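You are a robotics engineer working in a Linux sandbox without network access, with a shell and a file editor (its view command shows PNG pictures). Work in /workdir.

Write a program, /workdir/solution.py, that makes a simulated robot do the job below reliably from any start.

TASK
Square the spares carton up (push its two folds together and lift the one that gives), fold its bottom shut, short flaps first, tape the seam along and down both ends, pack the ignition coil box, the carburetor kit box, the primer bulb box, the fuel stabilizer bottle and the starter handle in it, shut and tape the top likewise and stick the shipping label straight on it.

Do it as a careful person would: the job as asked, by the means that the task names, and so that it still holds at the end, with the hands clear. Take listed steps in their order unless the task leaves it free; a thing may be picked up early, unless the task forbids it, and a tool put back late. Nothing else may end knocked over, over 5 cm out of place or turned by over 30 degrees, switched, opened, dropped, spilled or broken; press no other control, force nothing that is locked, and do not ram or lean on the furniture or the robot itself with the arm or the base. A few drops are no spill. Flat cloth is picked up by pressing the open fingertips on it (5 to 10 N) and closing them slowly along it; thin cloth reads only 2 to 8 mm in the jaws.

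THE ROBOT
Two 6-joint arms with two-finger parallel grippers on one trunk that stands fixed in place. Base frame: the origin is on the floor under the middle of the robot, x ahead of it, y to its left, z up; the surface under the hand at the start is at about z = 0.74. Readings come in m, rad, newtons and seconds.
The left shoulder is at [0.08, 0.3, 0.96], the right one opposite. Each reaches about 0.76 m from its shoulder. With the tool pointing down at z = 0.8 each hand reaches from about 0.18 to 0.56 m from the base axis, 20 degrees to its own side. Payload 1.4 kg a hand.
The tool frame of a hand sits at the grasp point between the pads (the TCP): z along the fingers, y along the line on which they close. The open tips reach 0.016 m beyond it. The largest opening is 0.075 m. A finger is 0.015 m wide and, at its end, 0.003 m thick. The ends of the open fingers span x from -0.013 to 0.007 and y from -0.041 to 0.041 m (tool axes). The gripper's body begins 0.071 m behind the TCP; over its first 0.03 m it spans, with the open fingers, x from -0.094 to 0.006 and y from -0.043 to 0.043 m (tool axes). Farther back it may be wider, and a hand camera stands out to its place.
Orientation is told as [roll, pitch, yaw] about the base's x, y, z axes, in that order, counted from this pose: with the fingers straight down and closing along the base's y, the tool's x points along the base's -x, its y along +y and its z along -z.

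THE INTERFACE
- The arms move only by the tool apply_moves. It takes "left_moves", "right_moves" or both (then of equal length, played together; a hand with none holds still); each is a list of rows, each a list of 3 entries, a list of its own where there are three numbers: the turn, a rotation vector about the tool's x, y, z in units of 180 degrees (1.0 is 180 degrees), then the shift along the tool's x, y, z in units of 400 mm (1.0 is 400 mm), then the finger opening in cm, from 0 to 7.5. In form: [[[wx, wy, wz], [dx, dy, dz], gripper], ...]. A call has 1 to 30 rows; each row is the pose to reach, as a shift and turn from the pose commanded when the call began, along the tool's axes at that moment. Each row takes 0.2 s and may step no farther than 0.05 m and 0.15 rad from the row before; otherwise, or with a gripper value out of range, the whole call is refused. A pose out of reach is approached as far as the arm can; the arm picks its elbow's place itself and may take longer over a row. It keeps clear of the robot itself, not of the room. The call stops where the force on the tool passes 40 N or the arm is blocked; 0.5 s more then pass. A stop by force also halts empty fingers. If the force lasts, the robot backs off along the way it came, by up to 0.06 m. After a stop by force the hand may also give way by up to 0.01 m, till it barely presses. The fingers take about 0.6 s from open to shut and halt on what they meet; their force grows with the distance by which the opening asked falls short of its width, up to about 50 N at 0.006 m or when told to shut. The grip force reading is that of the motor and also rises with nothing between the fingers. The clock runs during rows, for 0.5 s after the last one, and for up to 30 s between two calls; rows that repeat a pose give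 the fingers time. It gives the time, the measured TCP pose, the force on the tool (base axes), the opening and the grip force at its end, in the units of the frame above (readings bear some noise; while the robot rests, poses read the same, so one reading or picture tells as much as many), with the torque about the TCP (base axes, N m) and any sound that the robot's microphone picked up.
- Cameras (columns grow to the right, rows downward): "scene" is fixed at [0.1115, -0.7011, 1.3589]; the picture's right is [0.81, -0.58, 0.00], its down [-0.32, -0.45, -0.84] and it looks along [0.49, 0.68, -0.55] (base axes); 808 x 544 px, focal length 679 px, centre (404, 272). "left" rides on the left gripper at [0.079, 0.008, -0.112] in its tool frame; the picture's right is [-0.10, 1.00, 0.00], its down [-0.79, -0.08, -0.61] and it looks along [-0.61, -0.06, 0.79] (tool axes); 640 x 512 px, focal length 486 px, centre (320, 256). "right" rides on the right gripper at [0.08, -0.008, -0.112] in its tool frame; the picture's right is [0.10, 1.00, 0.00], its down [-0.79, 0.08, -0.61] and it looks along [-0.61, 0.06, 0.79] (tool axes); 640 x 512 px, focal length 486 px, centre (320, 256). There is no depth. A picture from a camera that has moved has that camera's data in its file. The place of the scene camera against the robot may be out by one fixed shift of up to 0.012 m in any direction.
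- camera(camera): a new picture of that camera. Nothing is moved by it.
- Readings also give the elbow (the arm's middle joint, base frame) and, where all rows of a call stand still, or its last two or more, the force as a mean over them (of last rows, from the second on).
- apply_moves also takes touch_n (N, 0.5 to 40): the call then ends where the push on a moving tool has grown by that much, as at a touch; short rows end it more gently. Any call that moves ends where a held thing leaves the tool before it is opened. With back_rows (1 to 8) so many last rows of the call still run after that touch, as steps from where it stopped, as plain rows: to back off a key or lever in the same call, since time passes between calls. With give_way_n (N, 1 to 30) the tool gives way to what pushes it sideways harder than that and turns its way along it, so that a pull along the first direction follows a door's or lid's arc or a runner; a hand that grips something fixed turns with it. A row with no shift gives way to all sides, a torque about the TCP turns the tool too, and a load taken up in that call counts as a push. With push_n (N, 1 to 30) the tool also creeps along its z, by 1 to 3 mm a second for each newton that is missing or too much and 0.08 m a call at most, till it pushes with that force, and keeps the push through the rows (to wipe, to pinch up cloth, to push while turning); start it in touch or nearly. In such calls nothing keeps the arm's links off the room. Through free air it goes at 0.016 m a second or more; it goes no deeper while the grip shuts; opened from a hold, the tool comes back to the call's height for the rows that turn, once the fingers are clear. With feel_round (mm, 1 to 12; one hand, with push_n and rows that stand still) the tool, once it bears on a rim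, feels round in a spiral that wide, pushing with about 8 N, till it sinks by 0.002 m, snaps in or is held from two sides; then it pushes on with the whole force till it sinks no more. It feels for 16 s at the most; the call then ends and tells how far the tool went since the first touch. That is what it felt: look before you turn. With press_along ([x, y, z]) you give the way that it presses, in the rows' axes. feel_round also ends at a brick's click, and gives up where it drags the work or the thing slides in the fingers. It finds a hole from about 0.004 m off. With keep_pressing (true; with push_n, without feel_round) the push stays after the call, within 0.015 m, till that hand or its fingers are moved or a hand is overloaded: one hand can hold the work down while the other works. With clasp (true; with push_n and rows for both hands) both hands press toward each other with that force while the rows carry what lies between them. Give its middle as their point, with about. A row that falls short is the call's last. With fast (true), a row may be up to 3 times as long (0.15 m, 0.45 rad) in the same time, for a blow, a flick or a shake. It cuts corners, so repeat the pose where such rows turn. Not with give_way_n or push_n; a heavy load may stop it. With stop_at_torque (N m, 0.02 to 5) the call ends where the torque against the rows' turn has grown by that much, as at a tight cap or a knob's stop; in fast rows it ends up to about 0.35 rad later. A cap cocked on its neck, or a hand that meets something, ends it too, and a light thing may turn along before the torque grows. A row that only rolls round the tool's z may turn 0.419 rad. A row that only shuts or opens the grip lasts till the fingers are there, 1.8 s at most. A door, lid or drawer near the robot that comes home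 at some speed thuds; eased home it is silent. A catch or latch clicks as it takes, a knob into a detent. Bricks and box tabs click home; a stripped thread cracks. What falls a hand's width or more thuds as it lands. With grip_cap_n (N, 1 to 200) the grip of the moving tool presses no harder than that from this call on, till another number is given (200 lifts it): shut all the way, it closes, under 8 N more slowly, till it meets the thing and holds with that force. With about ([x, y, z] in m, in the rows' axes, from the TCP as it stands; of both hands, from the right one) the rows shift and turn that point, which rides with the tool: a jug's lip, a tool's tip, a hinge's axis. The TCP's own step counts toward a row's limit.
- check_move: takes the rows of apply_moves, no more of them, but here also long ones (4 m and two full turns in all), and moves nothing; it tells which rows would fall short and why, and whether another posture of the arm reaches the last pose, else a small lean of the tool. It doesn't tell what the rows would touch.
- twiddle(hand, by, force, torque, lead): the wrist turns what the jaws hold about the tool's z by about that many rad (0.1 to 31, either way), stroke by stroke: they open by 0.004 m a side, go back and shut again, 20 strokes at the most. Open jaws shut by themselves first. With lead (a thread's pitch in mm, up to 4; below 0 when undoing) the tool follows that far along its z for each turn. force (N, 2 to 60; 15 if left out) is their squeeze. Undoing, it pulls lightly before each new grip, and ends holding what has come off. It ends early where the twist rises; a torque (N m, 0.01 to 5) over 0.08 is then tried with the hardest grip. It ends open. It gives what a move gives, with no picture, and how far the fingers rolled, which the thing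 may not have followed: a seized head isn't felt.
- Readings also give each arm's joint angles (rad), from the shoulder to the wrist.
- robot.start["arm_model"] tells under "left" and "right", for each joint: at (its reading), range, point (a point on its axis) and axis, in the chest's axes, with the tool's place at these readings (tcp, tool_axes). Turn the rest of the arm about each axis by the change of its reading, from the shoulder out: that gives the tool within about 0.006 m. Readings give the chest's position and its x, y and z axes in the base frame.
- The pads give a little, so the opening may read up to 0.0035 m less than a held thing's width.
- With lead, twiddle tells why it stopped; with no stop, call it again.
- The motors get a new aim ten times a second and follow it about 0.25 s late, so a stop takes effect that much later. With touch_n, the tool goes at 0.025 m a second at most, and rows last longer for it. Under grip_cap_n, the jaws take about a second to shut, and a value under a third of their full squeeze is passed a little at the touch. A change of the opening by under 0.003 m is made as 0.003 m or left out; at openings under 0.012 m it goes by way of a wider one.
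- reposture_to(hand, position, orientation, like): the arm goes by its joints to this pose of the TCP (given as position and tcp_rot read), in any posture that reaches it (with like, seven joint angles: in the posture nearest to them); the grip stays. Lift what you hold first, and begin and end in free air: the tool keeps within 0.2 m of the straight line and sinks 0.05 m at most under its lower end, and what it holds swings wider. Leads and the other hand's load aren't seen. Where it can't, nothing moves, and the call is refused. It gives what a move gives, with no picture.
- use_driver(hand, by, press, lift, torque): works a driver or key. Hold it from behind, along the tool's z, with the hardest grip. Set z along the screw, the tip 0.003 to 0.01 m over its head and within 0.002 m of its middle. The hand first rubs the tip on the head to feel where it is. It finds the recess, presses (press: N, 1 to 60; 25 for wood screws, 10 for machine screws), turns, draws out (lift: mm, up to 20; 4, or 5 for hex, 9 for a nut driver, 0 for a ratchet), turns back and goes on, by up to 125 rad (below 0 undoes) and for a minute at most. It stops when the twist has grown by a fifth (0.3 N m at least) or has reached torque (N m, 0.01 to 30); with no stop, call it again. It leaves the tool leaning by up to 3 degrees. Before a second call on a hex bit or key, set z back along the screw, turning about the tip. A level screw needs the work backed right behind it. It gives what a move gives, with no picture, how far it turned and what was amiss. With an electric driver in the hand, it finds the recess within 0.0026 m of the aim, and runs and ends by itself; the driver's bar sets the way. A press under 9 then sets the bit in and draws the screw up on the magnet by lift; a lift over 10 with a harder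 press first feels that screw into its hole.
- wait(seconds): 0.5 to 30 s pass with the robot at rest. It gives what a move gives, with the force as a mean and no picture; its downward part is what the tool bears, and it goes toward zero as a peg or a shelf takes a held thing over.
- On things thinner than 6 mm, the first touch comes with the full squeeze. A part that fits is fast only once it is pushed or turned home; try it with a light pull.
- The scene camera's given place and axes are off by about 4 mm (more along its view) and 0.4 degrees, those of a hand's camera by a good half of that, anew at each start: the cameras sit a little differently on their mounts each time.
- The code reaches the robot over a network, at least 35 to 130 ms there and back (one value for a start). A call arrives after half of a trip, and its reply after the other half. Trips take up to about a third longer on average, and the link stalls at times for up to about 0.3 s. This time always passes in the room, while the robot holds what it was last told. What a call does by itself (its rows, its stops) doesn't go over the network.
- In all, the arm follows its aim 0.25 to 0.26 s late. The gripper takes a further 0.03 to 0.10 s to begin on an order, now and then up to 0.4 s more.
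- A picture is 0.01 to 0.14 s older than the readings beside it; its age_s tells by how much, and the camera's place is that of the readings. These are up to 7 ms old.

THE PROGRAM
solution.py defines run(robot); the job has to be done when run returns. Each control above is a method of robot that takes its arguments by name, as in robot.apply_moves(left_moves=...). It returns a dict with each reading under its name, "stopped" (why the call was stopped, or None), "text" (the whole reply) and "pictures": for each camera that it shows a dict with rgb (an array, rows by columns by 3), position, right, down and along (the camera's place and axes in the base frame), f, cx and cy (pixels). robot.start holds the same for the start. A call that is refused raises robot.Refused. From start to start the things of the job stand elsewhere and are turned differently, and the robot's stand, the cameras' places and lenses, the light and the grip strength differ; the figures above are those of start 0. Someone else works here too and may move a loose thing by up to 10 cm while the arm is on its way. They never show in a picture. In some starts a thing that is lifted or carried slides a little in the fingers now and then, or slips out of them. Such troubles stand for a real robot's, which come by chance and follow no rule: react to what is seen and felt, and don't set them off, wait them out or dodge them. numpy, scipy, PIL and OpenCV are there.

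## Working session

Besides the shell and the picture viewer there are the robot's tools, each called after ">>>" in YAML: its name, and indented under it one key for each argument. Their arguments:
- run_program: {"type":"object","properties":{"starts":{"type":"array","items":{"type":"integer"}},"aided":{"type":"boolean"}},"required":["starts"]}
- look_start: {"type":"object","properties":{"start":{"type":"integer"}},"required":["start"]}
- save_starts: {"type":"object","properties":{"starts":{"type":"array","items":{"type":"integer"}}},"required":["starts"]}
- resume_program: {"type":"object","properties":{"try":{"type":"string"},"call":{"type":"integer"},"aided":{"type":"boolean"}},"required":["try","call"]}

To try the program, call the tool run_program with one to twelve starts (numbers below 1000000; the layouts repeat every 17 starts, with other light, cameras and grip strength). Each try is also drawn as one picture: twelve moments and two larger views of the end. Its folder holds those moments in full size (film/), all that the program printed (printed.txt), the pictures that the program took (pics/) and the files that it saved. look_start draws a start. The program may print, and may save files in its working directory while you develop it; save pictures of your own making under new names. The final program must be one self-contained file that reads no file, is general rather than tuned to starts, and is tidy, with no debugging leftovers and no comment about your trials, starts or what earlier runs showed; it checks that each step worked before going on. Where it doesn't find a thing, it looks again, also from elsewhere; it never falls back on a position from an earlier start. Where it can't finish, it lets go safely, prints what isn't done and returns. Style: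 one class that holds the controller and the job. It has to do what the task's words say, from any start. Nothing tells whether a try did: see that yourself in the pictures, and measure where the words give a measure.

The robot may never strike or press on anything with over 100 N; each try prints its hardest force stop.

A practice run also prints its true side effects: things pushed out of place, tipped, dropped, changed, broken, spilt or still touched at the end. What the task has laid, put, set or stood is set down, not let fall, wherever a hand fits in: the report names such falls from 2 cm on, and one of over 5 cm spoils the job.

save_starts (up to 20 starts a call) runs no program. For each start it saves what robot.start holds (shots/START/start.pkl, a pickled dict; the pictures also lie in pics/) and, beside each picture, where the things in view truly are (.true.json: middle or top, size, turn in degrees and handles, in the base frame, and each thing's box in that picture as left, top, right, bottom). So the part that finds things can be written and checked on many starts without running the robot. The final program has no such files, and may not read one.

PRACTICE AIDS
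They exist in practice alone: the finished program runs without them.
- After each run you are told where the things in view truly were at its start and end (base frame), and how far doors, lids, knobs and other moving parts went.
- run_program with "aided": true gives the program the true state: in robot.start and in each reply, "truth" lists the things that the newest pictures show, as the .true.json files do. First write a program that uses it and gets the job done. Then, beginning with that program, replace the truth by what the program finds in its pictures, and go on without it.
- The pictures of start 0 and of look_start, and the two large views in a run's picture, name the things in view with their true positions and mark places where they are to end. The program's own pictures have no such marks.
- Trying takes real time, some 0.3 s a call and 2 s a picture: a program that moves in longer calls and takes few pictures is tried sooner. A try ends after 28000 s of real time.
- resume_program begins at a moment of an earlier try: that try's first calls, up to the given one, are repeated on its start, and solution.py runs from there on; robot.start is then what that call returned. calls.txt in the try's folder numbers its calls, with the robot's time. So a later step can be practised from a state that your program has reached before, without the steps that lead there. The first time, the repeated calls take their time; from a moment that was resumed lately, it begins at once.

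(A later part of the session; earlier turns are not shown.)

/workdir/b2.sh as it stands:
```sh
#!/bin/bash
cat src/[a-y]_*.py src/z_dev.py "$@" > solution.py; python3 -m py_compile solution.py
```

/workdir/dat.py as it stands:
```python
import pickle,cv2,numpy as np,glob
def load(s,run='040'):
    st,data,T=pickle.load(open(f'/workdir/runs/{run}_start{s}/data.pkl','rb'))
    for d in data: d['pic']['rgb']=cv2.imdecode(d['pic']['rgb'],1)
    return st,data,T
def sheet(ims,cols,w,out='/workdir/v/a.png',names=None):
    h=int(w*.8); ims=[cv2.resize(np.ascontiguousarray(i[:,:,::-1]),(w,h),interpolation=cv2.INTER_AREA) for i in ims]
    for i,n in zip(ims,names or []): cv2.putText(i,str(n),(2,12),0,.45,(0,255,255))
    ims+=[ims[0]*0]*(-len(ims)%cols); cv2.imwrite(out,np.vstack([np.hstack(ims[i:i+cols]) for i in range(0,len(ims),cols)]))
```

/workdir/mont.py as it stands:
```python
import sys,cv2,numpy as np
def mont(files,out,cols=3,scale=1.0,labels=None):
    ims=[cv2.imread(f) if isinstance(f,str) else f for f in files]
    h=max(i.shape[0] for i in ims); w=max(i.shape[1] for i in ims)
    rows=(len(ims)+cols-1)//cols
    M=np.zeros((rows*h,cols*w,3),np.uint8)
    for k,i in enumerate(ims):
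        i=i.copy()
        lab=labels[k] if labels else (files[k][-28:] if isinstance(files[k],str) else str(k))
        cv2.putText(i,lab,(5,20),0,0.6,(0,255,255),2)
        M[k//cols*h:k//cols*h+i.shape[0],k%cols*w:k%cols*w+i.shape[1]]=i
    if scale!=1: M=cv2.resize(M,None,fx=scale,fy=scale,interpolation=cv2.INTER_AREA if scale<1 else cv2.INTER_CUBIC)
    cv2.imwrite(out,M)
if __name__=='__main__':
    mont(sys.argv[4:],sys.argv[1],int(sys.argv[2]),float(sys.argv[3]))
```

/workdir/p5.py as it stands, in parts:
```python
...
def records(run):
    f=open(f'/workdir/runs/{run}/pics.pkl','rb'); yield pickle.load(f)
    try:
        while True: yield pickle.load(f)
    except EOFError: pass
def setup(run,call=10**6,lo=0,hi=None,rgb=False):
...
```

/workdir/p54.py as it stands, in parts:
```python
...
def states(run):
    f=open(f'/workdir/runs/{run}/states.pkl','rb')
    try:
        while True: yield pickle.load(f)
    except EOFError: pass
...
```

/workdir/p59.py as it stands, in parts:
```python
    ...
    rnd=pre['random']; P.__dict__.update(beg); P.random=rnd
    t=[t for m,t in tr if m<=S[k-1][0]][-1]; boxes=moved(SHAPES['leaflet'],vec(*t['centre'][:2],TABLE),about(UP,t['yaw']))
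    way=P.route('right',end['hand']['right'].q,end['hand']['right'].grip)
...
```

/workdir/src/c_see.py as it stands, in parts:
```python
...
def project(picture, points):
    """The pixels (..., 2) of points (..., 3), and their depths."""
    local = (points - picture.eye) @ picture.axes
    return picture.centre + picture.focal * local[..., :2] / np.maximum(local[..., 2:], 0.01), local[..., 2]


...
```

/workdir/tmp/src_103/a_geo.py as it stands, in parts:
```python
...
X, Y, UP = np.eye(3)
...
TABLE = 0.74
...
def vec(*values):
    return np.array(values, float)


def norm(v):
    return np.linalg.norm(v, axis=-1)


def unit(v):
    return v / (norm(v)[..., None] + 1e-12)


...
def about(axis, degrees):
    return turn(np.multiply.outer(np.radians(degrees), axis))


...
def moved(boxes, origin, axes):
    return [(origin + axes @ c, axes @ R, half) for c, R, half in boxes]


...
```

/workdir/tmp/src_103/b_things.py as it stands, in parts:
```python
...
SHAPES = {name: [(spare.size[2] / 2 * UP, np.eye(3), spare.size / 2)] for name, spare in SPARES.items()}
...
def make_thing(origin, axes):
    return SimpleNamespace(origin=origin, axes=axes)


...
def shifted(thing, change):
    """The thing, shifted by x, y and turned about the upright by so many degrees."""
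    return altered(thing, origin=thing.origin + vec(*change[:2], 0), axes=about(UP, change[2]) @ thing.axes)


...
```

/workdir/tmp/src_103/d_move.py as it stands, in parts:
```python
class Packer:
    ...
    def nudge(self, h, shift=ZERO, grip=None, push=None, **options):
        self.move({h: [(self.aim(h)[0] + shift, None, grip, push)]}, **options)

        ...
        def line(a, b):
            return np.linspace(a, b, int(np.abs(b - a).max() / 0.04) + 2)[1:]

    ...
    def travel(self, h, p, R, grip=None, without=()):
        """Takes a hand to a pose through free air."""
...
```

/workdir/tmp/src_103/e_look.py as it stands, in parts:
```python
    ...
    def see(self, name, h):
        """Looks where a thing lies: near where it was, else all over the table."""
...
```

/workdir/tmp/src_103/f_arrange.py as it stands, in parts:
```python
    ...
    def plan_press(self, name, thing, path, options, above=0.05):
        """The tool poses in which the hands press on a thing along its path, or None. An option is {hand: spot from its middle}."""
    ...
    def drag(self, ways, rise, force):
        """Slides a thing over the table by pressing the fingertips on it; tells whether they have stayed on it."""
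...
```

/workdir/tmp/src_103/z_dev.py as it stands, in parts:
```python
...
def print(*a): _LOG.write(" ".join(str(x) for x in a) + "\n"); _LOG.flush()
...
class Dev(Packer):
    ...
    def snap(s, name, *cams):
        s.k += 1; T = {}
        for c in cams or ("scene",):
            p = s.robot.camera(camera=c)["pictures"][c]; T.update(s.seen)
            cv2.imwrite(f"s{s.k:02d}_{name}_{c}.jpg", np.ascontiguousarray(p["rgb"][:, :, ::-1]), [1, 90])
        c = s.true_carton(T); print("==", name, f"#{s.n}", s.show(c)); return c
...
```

>>> resume_program:
  try: "103_start93"
  call: 137
  aided: true

```text
start 93: the program ran to its end; ended at 264 s after 11 calls; force stops 0; side effects: none; picture: runs/104_start93/film.png
truly, at the start (base frame, m): spares carton middle [0.469, -0.048, 0.742], turned -111.0 degrees; ignition coil box middle [0.662, 0.144, 0.758], turned 93.0 degrees; spares carton inside top [0.43, -0.033, 0.818], turned -111.0 degrees; carburetor kit box middle [0.543, 0.235, 0.752], turned 86.0 degrees; primer bulb box middle [0.407, 0.41, 0.756], turned -54.0 degrees; fuel stabilizer bottle middle [0.487, 0.134, 0.753], turned 164.0 degrees; starter handle middle [0.415, 0.257, 0.75], turned -47.0 degrees; shipping label middle [0.525, -0.432, 0.815], turned -67.0 degrees; red tape gun middle [0.386, -0.465, 0.769], turned 88.0 degrees; spares carton left bottom flap middle [0.403, 0.01, 0.748], turned to 0.0 degrees (shut 90.0, open 0.0); spares carton front bottom flap middle [0.388, -0.017, 0.742], turned to 0.0 degrees (shut 90.0, open 0.0); spares carton left wall middle [0.48, -0.02, 0.748], turned to 2.0 degrees (shut 90.0, open 0.0); label feeder middle [0.549, -0.422, 0.777], turned -67.0 degrees; spares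 carton right bottom flap middle [0.328, -0.187, 0.744], turned to -0.0 degrees (shut 90.0, open 0.0); spares carton right wall middle [0.405, -0.216, 0.744], turned to 2.0 degrees (shut 90.0, open 0.0); spares carton back wall middle [0.416, -0.188, 0.751], turned to 178.0 degrees (shut 90.0, open 0.0)
truly, at the end (base frame, m): ignition coil box middle [0.72, 0.201, 0.758], turned 92.0 degrees; spares carton inside top [0.43, -0.033, 0.818], turned -111.0 degrees; carburetor kit box middle [0.543, 0.235, 0.752], turned 86.0 degrees; primer bulb box middle [0.407, 0.41, 0.756], turned -54.0 degrees; fuel stabilizer bottle middle [0.52, 0.383, 0.753], turned -169.0 degrees; starter handle middle [0.327, 0.345, 0.75], turned -79.0 degrees; shipping label middle [0.525, -0.432, 0.815], turned -67.0 degrees; spares carton left top flap middle [0.557, -0.049, 0.748], turned to 0.0 degrees (shut 90.0, open 0.0); spares carton left wall middle [0.48, -0.02, 0.748], turned to 2.0 degrees (shut 90.0, open 0.0); spares carton front top flap middle [0.55, -0.078, 0.742], turned to 0.0 degrees (shut 90.0, open 0.0); spares carton left bottom flap middle [0.403, 0.01, 0.748], turned to 0.0 degrees (shut 90.0, open 0.0); red tape gun middle [0.386, -0.465, 0.769], turned 88.0 degrees; leaflet middle [0.808, -0.115, 0.873], turned -90.0 degrees; spares carton back top flap middle [0.496, -0.219, 0.751], turned to 0.0 degrees (shut 90.0, open 0.0); label feeder middle [0.549, -0.422, 0.777], turned -67.0 degrees; spares carton back bottom flap middle [0.335, -0.157, 0.751], turned to 0.0 degrees (shut 90.0, open 0.0)
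truly, parts that move: spares carton left bottom flap turns from 90 (shut) to 0 (open) degrees: 0 at the start, 0 to 0 on the way, 0 at the end; spares carton front bottom flap turns from 90 (shut) to 0 (open) degrees: 0 at the start, 0 to 0 on the way, 0 at the end; spares carton left wall turns from 90 (shut) to 0 (open) degrees: 2 at the start, 2 to 2 on the way, 2 at the end; spares carton right bottom flap turns from 90 (shut) to 0 (open) degrees: -0 at the start, -0 to -0 on the way, -0 at the end; spares carton right wall turns from 90 (shut) to 0 (open) degrees: 2 at the start, 2 to 2 on the way, 2 at the end; spares carton back wall turns from 90 (shut) to 0 (open) degrees: 178 at the start, 178 to 178 on the way, 178 at the end; spares carton back bottom flap turns from 90 (shut) to 0 (open) degrees: 0 at the start, 0 to 0 on the way, 0 at the end; spares carton back top flap turns from 90 (shut) to 0 (open) degrees: 0 at the start, 0 to 0 on the way, 0 at the end
```

```bash
cd /workdir && cat runs/104_start93/log.txt | cut -c1-200; python3 mont.py v/a.png 3 0.7 runs/104_start93/s*left.jpg
```

```text
== a #138 at [ 0.443 -0.118  0.746] x -110.8 z [ 0.94 -0.35  0.  ] skew 2 bot [? ? ? 0] top [0 ? 0 0]
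   coil ([0.72, 0.201, 0.758], 92.0, 0)
  #138 t=258.6 l pt [0.653 0.138 0.783] e [ 0.   0.1 -3.9] deg [0.  0.2 0.3] F [-1.9, 0.3, 0.5] w 0.0 14.6
== b #140 at [ 0.443 -0.118  0.746] x -110.8 z [ 0.94 -0.35  0.  ] skew 2 bot [? ? ? 0] top [0 ? 0 0]
   coil ([0.72, 0.201, 0.758], 92.0, 0)
  #140 t=259.9 l pt [0.655 0.139 0.784] e [2.4 0.6 6.9] deg [-0.2 -0.3  0.4] F [0.6, 0.2, 0.9] w 0.0 14.2
== f #142 at [ 0.443 -0.118  0.746] x -110.8 z [ 0.94 -0.35  0.  ] skew 2 bot [? ? ? 0] top [0 ? 0 0]
   coil ([0.72, 0.201, 0.758], 92.0, 0)
  #142 t=260.9 l pt [0.652 0.142 0.775] e [-0.7  4.  -1.9] deg [0.1 0.6 0.4] F [0.1, 0.2, 0.4] w 0.0 14.6
== f #144 at [ 0.443 -0.118  0.746] x -110.8 z [ 0.94 -0.35  0.  ] skew 2 bot [? ? ? 0] top [0 ? 0 0]
   coil ([0.72, 0.201, 0.758], 92.0, 0)
  #144 t=262.0 l pt [0.646 0.144 0.765] e [ -6.9   6.2 -12. ] deg [0.7 2.2 0.4] F [0.0, -0.4, 0.0] w 0.0 14.1
== f #146 at [ 0.443 -0.118  0.746] x -110.8 z [ 0.94 -0.35  0.  ] skew 2 bot [? ? ? 0] top [0 ? 0 0]
   coil ([0.72, 0.201, 0.758], 92.0, 0)
  #146 t=263.1 l pt [0.64  0.145 0.754] e [-13.5   7.2 -22.4] deg [1.  3.9 0.3] F [0.4, -0.2, 0.2] w 0.0 15.0
== f #148 at [ 0.443 -0.118  0.746] x -110.8 z [ 0.94 -0.35  0.  ] skew 2 bot [? ? ? 0] top [0 ? 0 0]
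   coil ([0.72, 0.201, 0.758], 92.0, 0)
  #148 t=264.4 l pt [0.627 0.148 0.739] e [-26.4  10.4 -38. ] deg [1.5 6.8 0.5] F [2.0, -0.6, 2.5] w 0.0 14.6
```

```bash
cd /workdir
cat > e44.py <<'EOF'


def run(robot):
    P = Dev(robot, state=("103_start93", 137))
    h, name = "left", "ignition coil box"
    P.nudge(h, 0.06 * UP)
    P.things[name] = make_thing(vec(0.707, 0.205, TABLE), about(UP, 92))
    P.see(name, h)
    turns = P.turns
    def true():
        P.snap("x", "scene", "left"); return vec(*P.T[name]["centre"][:2], P.T[name]["yaw"])
    for side, force in ((1, 4.5), (1, 7), (1, 10), (0, 4.5), (0, 7), (2, 4.5), (2, 7)):
        y = np.abs(turns[:, 2, 1])
        P.turns = turns[y > 0.6] if side == 1 else turns[y < 0.15] if side == 0 else turns[abs(y - 0.42) < 0.1]
        old = P.things[name]
        d = -0.04 if old.origin[0] > 0.69 else 0.04
        for d in ([0.707 - old.origin[0]] if old.origin[0] < 0.69 else []) + [-0.04]:
            old = P.things[name]
            path = np.linspace(0, 1, 4)[:, None] * vec(d, 0, 0)
            if d > 0: keep, P.turns = P.turns, turns[y < 0.15]
            ways = P.plan_press(name, old, path, [{h: -0.008 * unit(path[1])}])
            if d > 0: P.turns = keep
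            if not ways: print("none", side); continue
            way = ways[h]; a = true()
            P.travel(h, way[0][0] + 0.05 * UP, way[0][1], 0)
            P.drag({h: way}, 0.05, force if d < 0 else 7)
            P.things[name] = shifted(old, path[2]); P.turns, keep = turns, P.turns; P.see(name, h); P.turns = keep
            print("RESULT", side, force, round(d, 3), way[0][1][2].round(2), (true() - a).round(3))
EOF
./b2.sh e44.py
```

```text
(no output)
```

>>> resume_program:
  try: "103_start93"
  call: 137
  aided: true

```text
start 93: the program ran to its end; ended at 435 s after 167 calls; force stops 0; side effects: none; picture: runs/105_start93/film.png
truly, at the start (base frame, m): spares carton middle [0.469, -0.048, 0.742], turned -111.0 degrees; ignition coil box middle [0.662, 0.144, 0.758], turned 93.0 degrees; spares carton inside top [0.43, -0.033, 0.818], turned -111.0 degrees; carburetor kit box middle [0.543, 0.235, 0.752], turned 86.0 degrees; primer bulb box middle [0.407, 0.41, 0.756], turned -54.0 degrees; fuel stabilizer bottle middle [0.487, 0.134, 0.753], turned 164.0 degrees; starter handle middle [0.415, 0.257, 0.75], turned -47.0 degrees; shipping label middle [0.525, -0.432, 0.815], turned -67.0 degrees; red tape gun middle [0.386, -0.465, 0.769], turned 88.0 degrees; spares carton left bottom flap middle [0.403, 0.01, 0.748], turned to 0.0 degrees (shut 90.0, open 0.0); spares carton front bottom flap middle [0.388, -0.017, 0.742], turned to 0.0 degrees (shut 90.0, open 0.0); spares carton left wall middle [0.48, -0.02, 0.748], turned to 2.0 degrees (shut 90.0, open 0.0); label feeder middle [0.549, -0.422, 0.777], turned -67.0 degrees; spares carton right bottom flap middle [0.328, -0.187, 0.744], turned to -0.0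 degrees (shut 90.0, open 0.0); spares carton right wall middle [0.405, -0.216, 0.744], turned to 2.0 degrees (shut 90.0, open 0.0); spares carton back wall middle [0.416, -0.188, 0.751], turned to 178.0 degrees (shut 90.0, open 0.0)
truly, at the end (base frame, m): ignition coil box middle [0.69, 0.224, 0.758], turned 93.0 degrees; spares carton inside top [0.43, -0.033, 0.818], turned -111.0 degrees; carburetor kit box middle [0.543, 0.235, 0.752], turned 86.0 degrees; primer bulb box middle [0.407, 0.41, 0.756], turned -54.0 degrees; fuel stabilizer bottle middle [0.52, 0.383, 0.753], turned -169.0 degrees; starter handle middle [0.327, 0.345, 0.75], turned -79.0 degrees; shipping label middle [0.525, -0.432, 0.815], turned -67.0 degrees; red tape gun middle [0.386, -0.465, 0.769], turned 88.0 degrees; spares carton left wall middle [0.48, -0.02, 0.748], turned to 2.0 degrees (shut 90.0, open 0.0); spares carton left bottom flap middle [0.403, 0.01, 0.748], turned to 0.0 degrees (shut 90.0, open 0.0); spares carton left top flap middle [0.557, -0.049, 0.748], turned to 0.0 degrees (shut 90.0, open 0.0); label feeder middle [0.549, -0.422, 0.777], turned -67.0 degrees; spares carton front top flap middle [0.55, -0.078, 0.742], turned to 0.0 degrees (shut 90.0, open 0.0); spares carton back bottom flap middle [0.335, -0.157, 0.751], turned to 0.0 degrees (shut 90.0, open 0.0); spares carton back top flap middle [0.496, -0.219, 0.751], turned to 0.0 degrees (shut 90.0, open 0.0)
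truly, parts that move: spares carton left bottom flap turns from 90 (shut) to 0 (open) degrees: 0 at the start, 0 to 0 on the way, 0 at the end; spares carton front bottom flap turns from 90 (shut) to 0 (open) degrees: 0 at the start, 0 to 0 on the way, 0 at the end; spares carton left wall turns from 90 (shut) to 0 (open) degrees: 2 at the start, 2 to 2 on the way, 2 at the end; spares carton right bottom flap turns from 90 (shut) to 0 (open) degrees: -0 at the start, -0 to -0 on the way, -0 at the end; spares carton right wall turns from 90 (shut) to 0 (open) degrees: 2 at the start, 2 to 2 on the way, 2 at the end; spares carton back wall turns from 90 (shut) to 0 (open) degrees: 178 at the start, 178 to 178 on the way, 178 at the end; spares carton left top flap turns from 90 (shut) to 0 (open) degrees: 0 at the start, 0 to 0 on the way, 0 at the end; spares carton front top flap turns from 90 (shut) to 0 (open) degrees: 0 at the start, 0 to 0 on the way, 0 at the end
```

```bash
cd /workdir && grep -E "RESULT|none|  #|STOP" runs/105_start93/log.txt | cut -c1-150
```

```text
  #149 t=271.2 l pt [0.708 0.212 0.772] e [-4.4  0.9 -5.8] deg [0.1 1.7 0.6] F [-0.1, -0.6, 3.2] w 0.0 14.1
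  #150 t=273.1 l pt [0.676 0.215 0.774] e [ 3.3  3.8 -4.4] deg [-0.7  0.4  1.1] F [3.5, -1.3, 3.3] w 0.0 14.6
RESULT 1 4.5 -0.04 [ 0.06  0.61 -0.79] [-0.032  0.006  1.   ]
  #163 t=286.5 l pt [0.668 0.213 0.777] e [-1.8  0.2 -1.6] deg [0.2 0.2 0.2] F [-0.2, 0.0, 8.0] w 0.0 14.2
  #164 t=287.9 l pt [0.697 0.218 0.777] e [-2.1  4.9 -2.5] deg [0.2 0.6 0.2] F [-2.8, -0.2, 6.7] w 0.0 14.3
RESULT 1 7 0.029 [-0.67 -0.12 -0.73] [0.029 0.004 0.   ]
  #177 t=302.6 l pt [0.704 0.219 0.773] e [-4.4  0.9 -4.7] deg [ 0.5  1.  -0. ] F [-1.2, 0.6, 8.7] w 0.0 14.5
  STOP 178 ['stopped in row 7 (left hand): the arm was blocked (hand on something outside); the commanded pose is now the measured one']
  #180 t=306.6 l pt [0.676 0.219 0.775] e [-0.2 -1.2 -0. ] deg [-0.  -0.  -0.1] F [0.3, -0.5, 0.8] w 0.0 14.6
RESULT 1 7 -0.04 [ 0.06  0.61 -0.79] [-0.03   0.003  1.   ]
  #192 t=318.6 l pt [0.669 0.219 0.778] e [ 0.3 -0.7 -0.8] deg [ 0.1 -0.2  0.2] F [-2.1, -0.4, 8.9] w 0.0 14.3
  #193 t=320.5 l pt [0.7   0.222 0.777] e [ 0.7  2.1 -1.9] deg [ 0.3 -0.2  0.1] F [-4.8, -0.3, 7.0] w 0.0 14.2
RESULT 1 10 0.03 [-0.68  0.05 -0.73] [ 0.032  0.    -1.   ]
  STOP 207 ['stopped in row 9 (left hand): the arm was blocked (hand on something outside); the commanded pose is now the measured one']
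  #209 t=337.6 l pt [0.705 0.223 0.771] e [-0.9 -0.3 -0.8] deg [ 0.   0.2 -0.2] F [0.1, 0.2, -0.6] w 0.0 14.8
  STOP 210 ['stopped in row 10 (left hand): the arm was blocked (hand on something outside); the commanded pose is now the measured one']
  #212 t=342.3 l pt [0.673 0.222 0.774] e [-1.7  0.9 -1.5] deg [0.1 0.5 0.1] F [1.2, -0.8, -0.4] w 0.0 14.3
RESULT 1 10 -0.04 [ 0.06  0.61 -0.79] [-0.034  0.     1.   ]
  #225 t=355.1 l pt [0.664 0.22  0.778] e [-0.7  1.3 -0.9] deg [ 0.2 -0.   0.4] F [-2.6, -0.3, 10.2] w 0.0 14.1
  #226 t=357.1 l pt [0.699 0.225 0.777] e [-0.   6.  -1.5] deg [0.5 0.1 0.2] F [-3.0, -1.3, 5.8] w 0.0 14.4
RESULT 0 4.5 0.034 [-0.68  0.05 -0.73] [ 0.034  0.004 -3.   ]
  #240 t=370.6 l pt [0.71  0.227 0.777] e [-0.9  1.8 -2.7] deg [0.4 0.6 0. ] F [0.0, 0.4, 4.2] w 0.0 14.5
  #241 t=372.6 l pt [0.653 0.232 0.745] e [-18.3   7.2 -34.2] deg [ 1.2  5.5 -0.1] F [3.0, 0.4, 0.3] w 0.0 14.5
RESULT 0 4.5 -0.04 [-0.74 -0.1  -0.67] [0. 0. 0.]
  #255 t=385.9 l pt [0.71  0.224 0.779] e [-1.6  1.8 -0.5] deg [0.1 0.4 0.1] F [0.4, -0.7, 7.1] w 0.0 14.8
  #256 t=387.9 l pt [0.653 0.23  0.747] e [-18.4   7.  -32.6] deg [ 0.8  5.1 -0.1] F [5.4, -0.7, 2.7] w 0.0 15.1
RESULT 0 7 -0.04 [-0.74 -0.1  -0.67] [0. 0. 0.]
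  #269 t=400.4 l pt [0.708 0.224 0.774] e [-2.1  1.1 -5.1] deg [ 0.5  0.7 -0. ] F [-3.2, 0.4, 5.7] w 0.0 14.7
  #270 t=402.4 l pt [0.675 0.225 0.777] e [ 4.9  1.6 -2.1] deg [-0.1 -0.5  0.4] F [2.6, 0.2, 4.6] w 0.0 14.2
RESULT 2 4.5 -0.04 [-0.44  0.52 -0.73] [-0.032  0.003  5.   ]
  #282 t=413.1 l pt [0.664 0.225 0.779] e [-0.2 -1.6  0. ] deg [-0.1 -0.1  0.1] F [-0.9, 0.6, 9.8] w 0.0 15.1
  #283 t=415.1 l pt [0.697 0.229 0.777] e [-1.6  1.6 -1.8] deg [0.1 0.1 0.1] F [-2.8, -0.5, 6.5] w 0.0 15.1
RESULT 2 7 0.035 [-0.68  0.05 -0.73] [ 0.035 -0.001 -5.   ]
  #297 t=428.1 l pt [0.709 0.227 0.776] e [-4.6  0.6 -3.8] deg [ 0.4  1.5 -0.1] F [0.0, -0.4, 6.4] w 0.0 14.4
  #298 t=430.1 l pt [0.677 0.228 0.779] e [ 2.9  1.3 -0.5] deg [-0.2  0.4  0.1] F [2.7, 0.2, 7.2] w 0.0 14.6
RESULT 2 7 -0.04 [-0.44  0.52 -0.73] [-0.032  0.004  2.   ]
```

```bash
cd /workdir && cat p54.py | head -40
```

```text
"""true outcome of each spare drag"""
from p5 import *
def states(run):
    f=open(f'/workdir/runs/{run}/states.pkl','rb')
    try:
        while True: yield pickle.load(f)
    except EOFError: pass
for d in sorted(sum((glob.glob(f'runs/{r}_*') for r in sys.argv[1:]),[])):
    run=d[5:]; L=open(f'runs/{run}/log.txt').read()
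    ms=list(re.finditer(r"   drag plan (?!carton)(.{7}) \[.*?\] \[(.*?)\].*\n(?:   press .*\n)*?   press .{7} \{'(\w+)': array\(\[(.*?)\]\)\}.*\n(?:   (?:appr|find).*\n)*  #(\d+) .*? pt \[(.*?)\].*F \[(.*?)\].*\n(?:  STOP.*\n)?  #(\d+) .* e \[(.*?)\].*F \[(.*?)\]",L))
    if not ms: continue
    it=records(run); next(it); T=[(r['n'],r['truth']) for r in it]
    for m in ms:
        name=next(n for n in SPARES if n[:7]==m[1]); a,b=int(m[5]),int(m[8])
        t0=[t[name] for n,t in T if n<=a and name in t]; t1=[t[name] for n,t in T if n>b and name in t]
        if not t0 or not t1: print(run,m[1],'?'); continue
        t0,t1=t0[-1],t1[0]; want=np.array(m[2].split(),float)[:2]; got=np.subtract(t1['centre'],t0['centre'])
        c=np.array(t0['centre'][:2]); r=norm(c-vec(.06,.3*SIDE[m[3]]))
        print(f"{run:13}#{a} {m[1]} r{r:.2f} want{(want*1e3).round()} got{(got*1e3).round()} {got[:2]@want/(want@want):.1f} rel{abs(wrap(heading(want)-t0['yaw'],180)):.0f} tz{float(m[4].split(',')[2]):.1f} F{m[7].split(',')[2]}{m[10].split(',')[2]} ez{m[9].split()[2]}")
```

```bash
cd /workdir && python3 - <<'EOF'
s=open('p54.py').read()
s=s.replace("        print(f\"{run:13}#{a}","        hd=next(pickle.loads(bb) for n,bb in states(run) if n>=a)['hand'][m[3]]; R=hd.command[1]\n        print(f\"{run:13}#{a}").replace("tz{float(m[4].split(',')[2]):.1f}","Rz{R[2].round(2)} lead{R[:2,2]@want/norm(want):.1f}")
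open('p54.py','w').write(s)
EOF
python3 p54.py 084 089 094 100 101 103 2>&1 | sed 's/want.*\] \([-0-9.]*\) rel/\1 rel/' | cut -c1-120 | sort -k5,5 | head -90
```

```text
100_start75  #616 carbure r0.41 -0.0 rel37 Rz[-0.07 -0.02 -1.  ] lead-0.0 F 27.5 20.5 ez18.
103_start93  #535 ignitio r0.66 -0.0 rel82 Rz[-0.64 -0.01 -0.77] lead-0.6 F 5.0 -0.3 ez-25.5
084_start36  #427 carbure r0.19 -0.4 rel42 Rz[ 0.06 -0.07 -1.  ] lead-0.1 F 0.6 0.0 ez-5.5
100_start73  #477 carbure r0.42 -0.4 rel88 Rz[ 0.23 -0.33 -0.91] lead-0.2 F 5.1 6.1 ez-2.8
100_start71  #670 starter r0.61 0.0 rel82 Rz[-0.44 -0.11 -0.89] lead-0.5 F 7.1 3.0 ez-14.9
100_start72  #643 ignitio r0.68 0.0 rel46 Rz[-0.64 -0.35 -0.68] lead-0.7 F 7.7 1.2 ez-32.2
103_start93  #521 ignitio r0.67 0.0 rel84 Rz[-0.48  0.5  -0.72] lead-0.4 F 4.9 0.6 ez-27.3
103_start93  #547 ignitio r0.66 0.0 rel82 Rz[-0.65 -0.01 -0.76] lead-0.6 F 5.6 1.1 ez-25.6
100_start75  #579 carbure r0.43 0.2 rel29 Rz[-0.08 -0.04 -1.  ] lead0.0 F 26.0 19.7 ez17.7
103_start93  #560 ignitio r0.66 0.2 rel82 Rz[-0.49 -0.28 -0.83] lead-0.6 F 8.3 1.4 ez-24.1
103_start93  #138 ignitio r0.62 0.3 rel6 Rz[-0.05  0.34 -0.94] lead-0.2 F 0.1 -0.1 ez-32.1
103_start98  #561 primer  r0.60 0.3 rel68 Rz[ 0.17 -0.28 -0.94] lead-0.3 F 3.2 -0.6 ez-27.3
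084_start38  #482 carbure r0.62 0.4 rel20 Rz[-0.5  -0.16 -0.85] lead-0.3 F 7.9 4.4 ez-11.4
100_start75  #533 carbure r0.48 0.4 rel26 Rz[-0.06 -0.02 -1.  ] lead-0.0 F 0.9 -1.2 ez-18.8
100_start78  #722 starter r0.21 0.4 rel52 Rz[ 0.04 -0.08 -1.  ] lead-0.0 F 3.6 0.3 ez-5.5
101_start90  #144 ignitio r0.61 0.8 rel13 Rz[ 0.3  -0.39 -0.87] lead-0.3 F 4.3 3.3 ez-6.8
103_start98  #609 primer  r0.40 0.8 rel15 Rz[ 0.11 -0.07 -0.99] lead0.1 F 4.8 3.5 ez2.8
103_start99  #679 primer  r0.61 0.8 rel18 Rz[-0.47 -0.15 -0.87] lead-0.3 F 5.3 7.6 ez4.3
084_start39  #501 ignitio r0.57 0.9 rel62 Rz[-0.13 -0.15 -0.98] lead-0.0 F 8.5 5.7 ez-3.8
084_start48  #524 ignitio r0.53 0.9 rel90 Rz[-0.18  0.07 -0.98] lead-0.0 F 8.8 7.0 ez-1.8
089_start47  #595 primer  r0.60 0.9 rel85 Rz[ 0.07  0.18 -0.98] lead-0.2 F 8.5 -0.3 ez-32.2
089_start56  #129 ignitio r0.61 0.9 rel13 Rz[ 0.11 -0.25 -0.96] lead-0.1 F 5.7 5.3 ez-3.7
089_start56  #539 ignitio r0.57 0.9 rel67 Rz[-0.06  0.21 -0.98] lead-0.2 F 5.1 4.3 ez-1.8
094_start52  #550 ignitio r0.61 0.9 rel67 Rz[ 0.12 -0.24 -0.96] lead-0.2 F 7.1 7.3 ez0.5
094_start60  #440 ignitio r0.64 0.9 rel41 Rz[-0.4   0.33 -0.86] lead-0.4 F 7.2 6.1 ez5.9
094_start64  #541 primer  r0.60 0.9 rel68 Rz[-0.06  0.29 -0.96] lead-0.2 F 6.4 5.6 ez-0.3
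100_start71  #683 starter r0.61 0.9 rel88 Rz[-0.45  0.13 -0.89] lead-0.4 F 7.1 7.5 ez5.3
100_start73  #555 ignitio r0.58 0.9 rel62 Rz[-0.13 -0.15 -0.98] lead-0.0 F 6.7 6.3 ez-1.6
100_start75  #423 carbure r0.60 0.9 rel57 Rz[ 0.12 -0.25 -0.96] lead-0.3 F 8.4 7.1 ez3.3
100_start76  #527 ignitio r0.57 0.9 rel88 Rz[-0.15  0.14 -0.98] lead-0.1 F 6.1 6.2 ez0.7
100_start77  #85 ignitio r0.64 0.9 rel11 Rz[ 0.09  0.35 -0.93] lead-0.2 F 7.5 7.6 ez-0.
101_start81  #505 primer  r0.60 0.9 rel70 Rz[-0.04  0.33 -0.94] lead-0.3 F 5.1 4.6 ez-1.4
101_start82  #696 ignitio r0.53 0.9 rel60 Rz[ 0.17 -0.03 -0.99] lead-0.0 F 6.1 4.6 ez-3.3
101_start94  #531 ignitio r0.64 0.9 rel53 Rz[-0.55 -0.14 -0.83] lead-0.6 F 5.0 4.7 ez7.4
101_start94  #602 primer  r0.68 0.9 rel16 Rz[-0.05  0.55 -0.83] lead-0.4 F 4.5 3.7 ez-0.9
103_start98  #577 primer  r0.54 0.9 rel64 Rz[-0.08  0.18 -0.98] lead-0.1 F 4.6 5.6 ez3.6
084_start35  #546 ignitio r0.61 1.0 rel67 Rz[-0.03  0.29 -0.96] lead-0.2 F 7.5 6.6 ez-1.8
084_start39  #126 ignitio r0.61 1.0 rel13 Rz[ 0.1  -0.25 -0.96] lead-0.1 F 8.2 5.6 ez-7.8
084_start41  #485 carbure r0.60 1.0 rel57 Rz[ 0.11 -0.23 -0.97] lead-0.2 F 6.0 7.0 ez2.1
084_start42  #138 ignitio r0.62 1.0 rel5 Rz[-0.05  0.29 -0.96] lead-0.1 F 8.1 6.6 ez-0.1
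084_start42  #529 ignitio r0.58 1.0 rel73 Rz[-0.11  0.29 -0.95] lead-0.2 F 8.3 5.6 ez0.9
084_start48  #137 ignitio r0.58 1.0 rel15 Rz[ 0.03 -0.17 -0.98] lead-0.1 F 6.1 7.7 ez-2.3
089_start43  #464 ignitio r0.64 1.0 rel38 Rz[-0.37  0.39 -0.84] lead-0.5 F 8.1 5.2 ez4.5
089_start43  #519 primer  r0.68 1.0 rel18 Rz[-0.1   0.45 -0.89] lead-0.3 F 9.3 -0.5 ez0.
089_start51  #581 ignitio r0.60 1.0 rel51 Rz[ 0.21 -0.18 -0.96] lead-0.3 F 8.8 7.8 ez-1.3
089_start58  #446 carbure r0.60 1.0 rel57 Rz[ 0.12 -0.24 -0.96] lead-0.3 F 6.0 7.9 ez3.6
094_start59  #136 ignitio r0.62 1.0 rel7 Rz[ 0.01 -0.27 -0.96] lead-0.1 F 7.3 6.7 ez1.1
094_start59  #519 ignitio r0.57 1.0 rel74 Rz[-0.15  0.14 -0.98] lead-0.1 F 4.8 7.1 ez-0.
094_start60  #517 primer  r0.68 1.0 rel14 Rz[-0.05  0.52 -0.85] lead-0.4 F 8.8 5.2 ez1.8
094_start65  #110 ignitio r0.58 1.0 rel16 Rz[ 0.08 -0.15 -0.98] lead-0.1 F 8.5 7.4 ez-2.8
100_start67  #631 starter r0.37 1.0 rel79 Rz[ 0.57 -0.1  -0.81] lead-0.6 F 8.1 6.3 ez-2.6
100_start73  #125 ignitio r0.61 1.0 rel13 Rz[ 0.1  -0.25 -0.96] lead-0.1 F 7.5 5.5 ez-6.8
100_start76  #134 ignitio r0.62 1.0 rel7 Rz[ 0.08 -0.26 -0.96] lead-0.1 F 7.1 7.1 ez-1.4
101_start82  #133 ignitio r0.58 1.0 rel14 Rz[ 0.11 -0.21 -0.97] lead-0.1 F 4.2 3.5 ez-4.4
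101_start86  #514 ignitio r0.61 1.0 rel65 Rz[ 0.13 -0.31 -0.94] lead-0.3 F 5.1 4.6 ez-1.1
103_start92  #502 carbure r0.60 1.0 rel58 Rz[ 0.06 -0.32 -0.95] lead-0.3 F 4.3 5.3 ez0.8
103_start99  #183 ignitio r0.58 1.0 rel18 Rz[ 0.11 -0.21 -0.97] lead-0.2 F 2.9 4.1 ez-1.2
101_start95  #602 fuel st r0.51 0.9 rel44 Rz[-0.17 -0.13 -0.98] lead-0.2 F 7.2 7.7 ez2.9
084_start35  #133 fuel st r0.53 1.2 rel32 Rz[-0.17 -0.09 -0.98] lead0.2 F 7.1 4.8 ez-6.5
094_start52  #153 fuel st r0.53 1.2 rel29 Rz[ 0.01 -0.15 -0.99] lead0.1 F 8.8 6.1 ez-2.3
100_start69  #131 fuel st r0.53 1.0 rel35 Rz[ 0.09 -0.01 -1.  ] lead-0.1 F 7.5 7.7 ez-3.8
101_start86  #452 fuel st r0.53 -0.5 rel74 Rz[-0.19 -0.11 -0.98] lead-0.2 F 0.7 -1.2 ez-19.1
084_start35  #496 fuel st r0.57 0.9 rel86 Rz[-0.06  0.15 -0.99] lead-0.1 F 6.7 7.9 ez-2.
094_start52  #497 fuel st r0.57 1.0 rel77 Rz[ 0.08 -0.1  -0.99] lead-0.1 F 7.5 8.8 ez0.9
101_start86  #465 fuel st r0.60 0.9 rel79 Rz[ 0.32 -0.34 -0.88] lead-0.3 F 6.7 5.7 ez2.
089_start43  #410 fuel st r0.68 0.8 rel73 Rz[-0.16 -0.48 -0.86] lead-0.4 F 9.1 -0.8 ez-0.
094_start60  #392 fuel st r0.68 1.0 rel74 Rz[-0.03 -0.5  -0.86] lead-0.4 F 7.5 8.3 ez1.2
100_start77  #477 fuel st r0.68 1.0 rel73 Rz[ 0.01  0.57 -0.82] lead-0.5 F 8.6 7.4 ez8.
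101_start94  #481 fuel st r0.68 1.0 rel74 Rz[-0.17 -0.55 -0.82] lead-0.5 F 6.8 6.4 ez10.6
```

```bash
cd /workdir && python3 - <<'EOF'
from p5 import *
it=records('103_start117'); st=next(it)
for d in it:
    if 'leaflet' in d['truth']: print(d['truth']['leaflet']); break
P,pics=setup('103_start117',97,lo=3,hi=97,rgb=True)
t=d['truth']['leaflet']; th=make_thing(vec(*t['centre'][:2],TABLE),about(UP,t['yaw'])); th=P.things['leaflet']
out=[]
for p in pics:
    if p.n in (3,11,21,25,35,49):
        im=p.rgb.copy()
        for c,R,half in moved(SHAPES['leaflet'],th.origin,th.axes):
            K=np.array(list(product((-1,1),repeat=3))); u=project(p,c+(K*half)@R.T)[0]
            for i in range(8):
                for j in range(i):
                    if np.abs(K[i]-K[j]).sum()==2: cv2.line(im,tuple(u[i].astype(int).tolist()),tuple(u[j].astype(int).tolist()),(255,0,255),1,cv2.LINE_AA)
        out.append(cv2.resize(im[:,:,::-1],(520,400)))
while len(out)%3: out.append(out[0]*0)
cv2.imwrite('v/a.png',np.vstack([np.hstack(out[i:i+3]) for i in range(0,len(out),3)]))
EOF
```

```text
{'name': 'leaflet', 'centre': [0.486, -0.491, 0.873], 'size': [0.42, 0.193, 0.265], 'yaw': -137.0, 'tilt': 0, 'foot_top_z': [0.74, 1.005]}
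```

View /workdir/v/a.png

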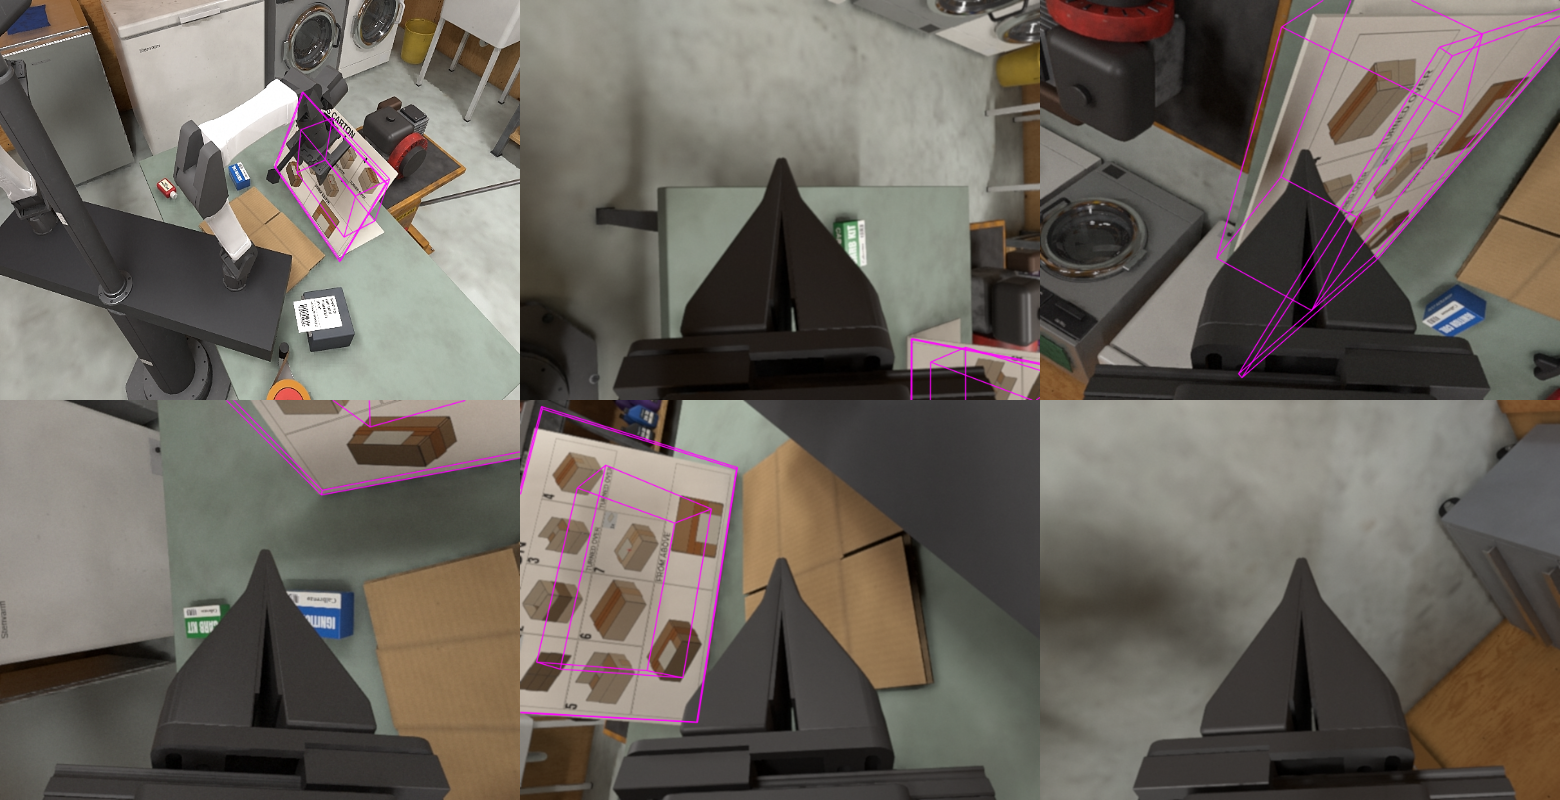

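```bash
cd /workdir && sed -i "s/boxes=moved(SHAPES\['leaflet'\],vec(\*t/boxes=moved([(vec(0,s*0.048,0.133),about(X,-s*70),vec(0.21,0.141,0.003)) for s in (-1,1)],vec(*t/" p59.py && python3 p59.py 103_start117 864 860; python3 p59.py 103_start134 112 125 134 148 161 178 202 215
```

```text
864 863 864 same rng True gap 0.026 lagged 0.032 ball -42 [ 0.368 -0.639  1.033] len 50
860 859 860 same rng False gap 0.025 lagged 0.025 ball -67 [ 0.39  -0.598  1.033] len 54
112 110 112 same rng True gap 0.036 lagged 0.032 ball -20 [ 0.251 -0.607  0.893] len 76
125 124 125 same rng True gap 0.022 lagged 0.021 ball -12 [ 0.326 -0.592  1.033] len 67
134 132 134 same rng True gap 0.041 lagged 0.044 ball -14 [ 0.303 -0.519  0.881] len 101
148 146 148 same rng True gap 0.026 lagged 0.026 ball -12 [ 0.331 -0.609  1.051] len 79
161 159 161 same rng True gap 0.030 lagged 0.030 ball -35 [ 0.504 -0.426  1.04 ] len 96
178 176 178 same rng True gap 0.033 lagged 0.042 ball -67 [ 0.603 -0.33   1.014] len 67
202 200 202 same rng True gap -0.014 lagged -0.016 ball -18 [ 0.366 -0.653  0.935] len 75
215 213 215 same rng True gap 0.032 lagged 0.032 ball -20 [ 0.272 -0.582  0.897] len 81
```

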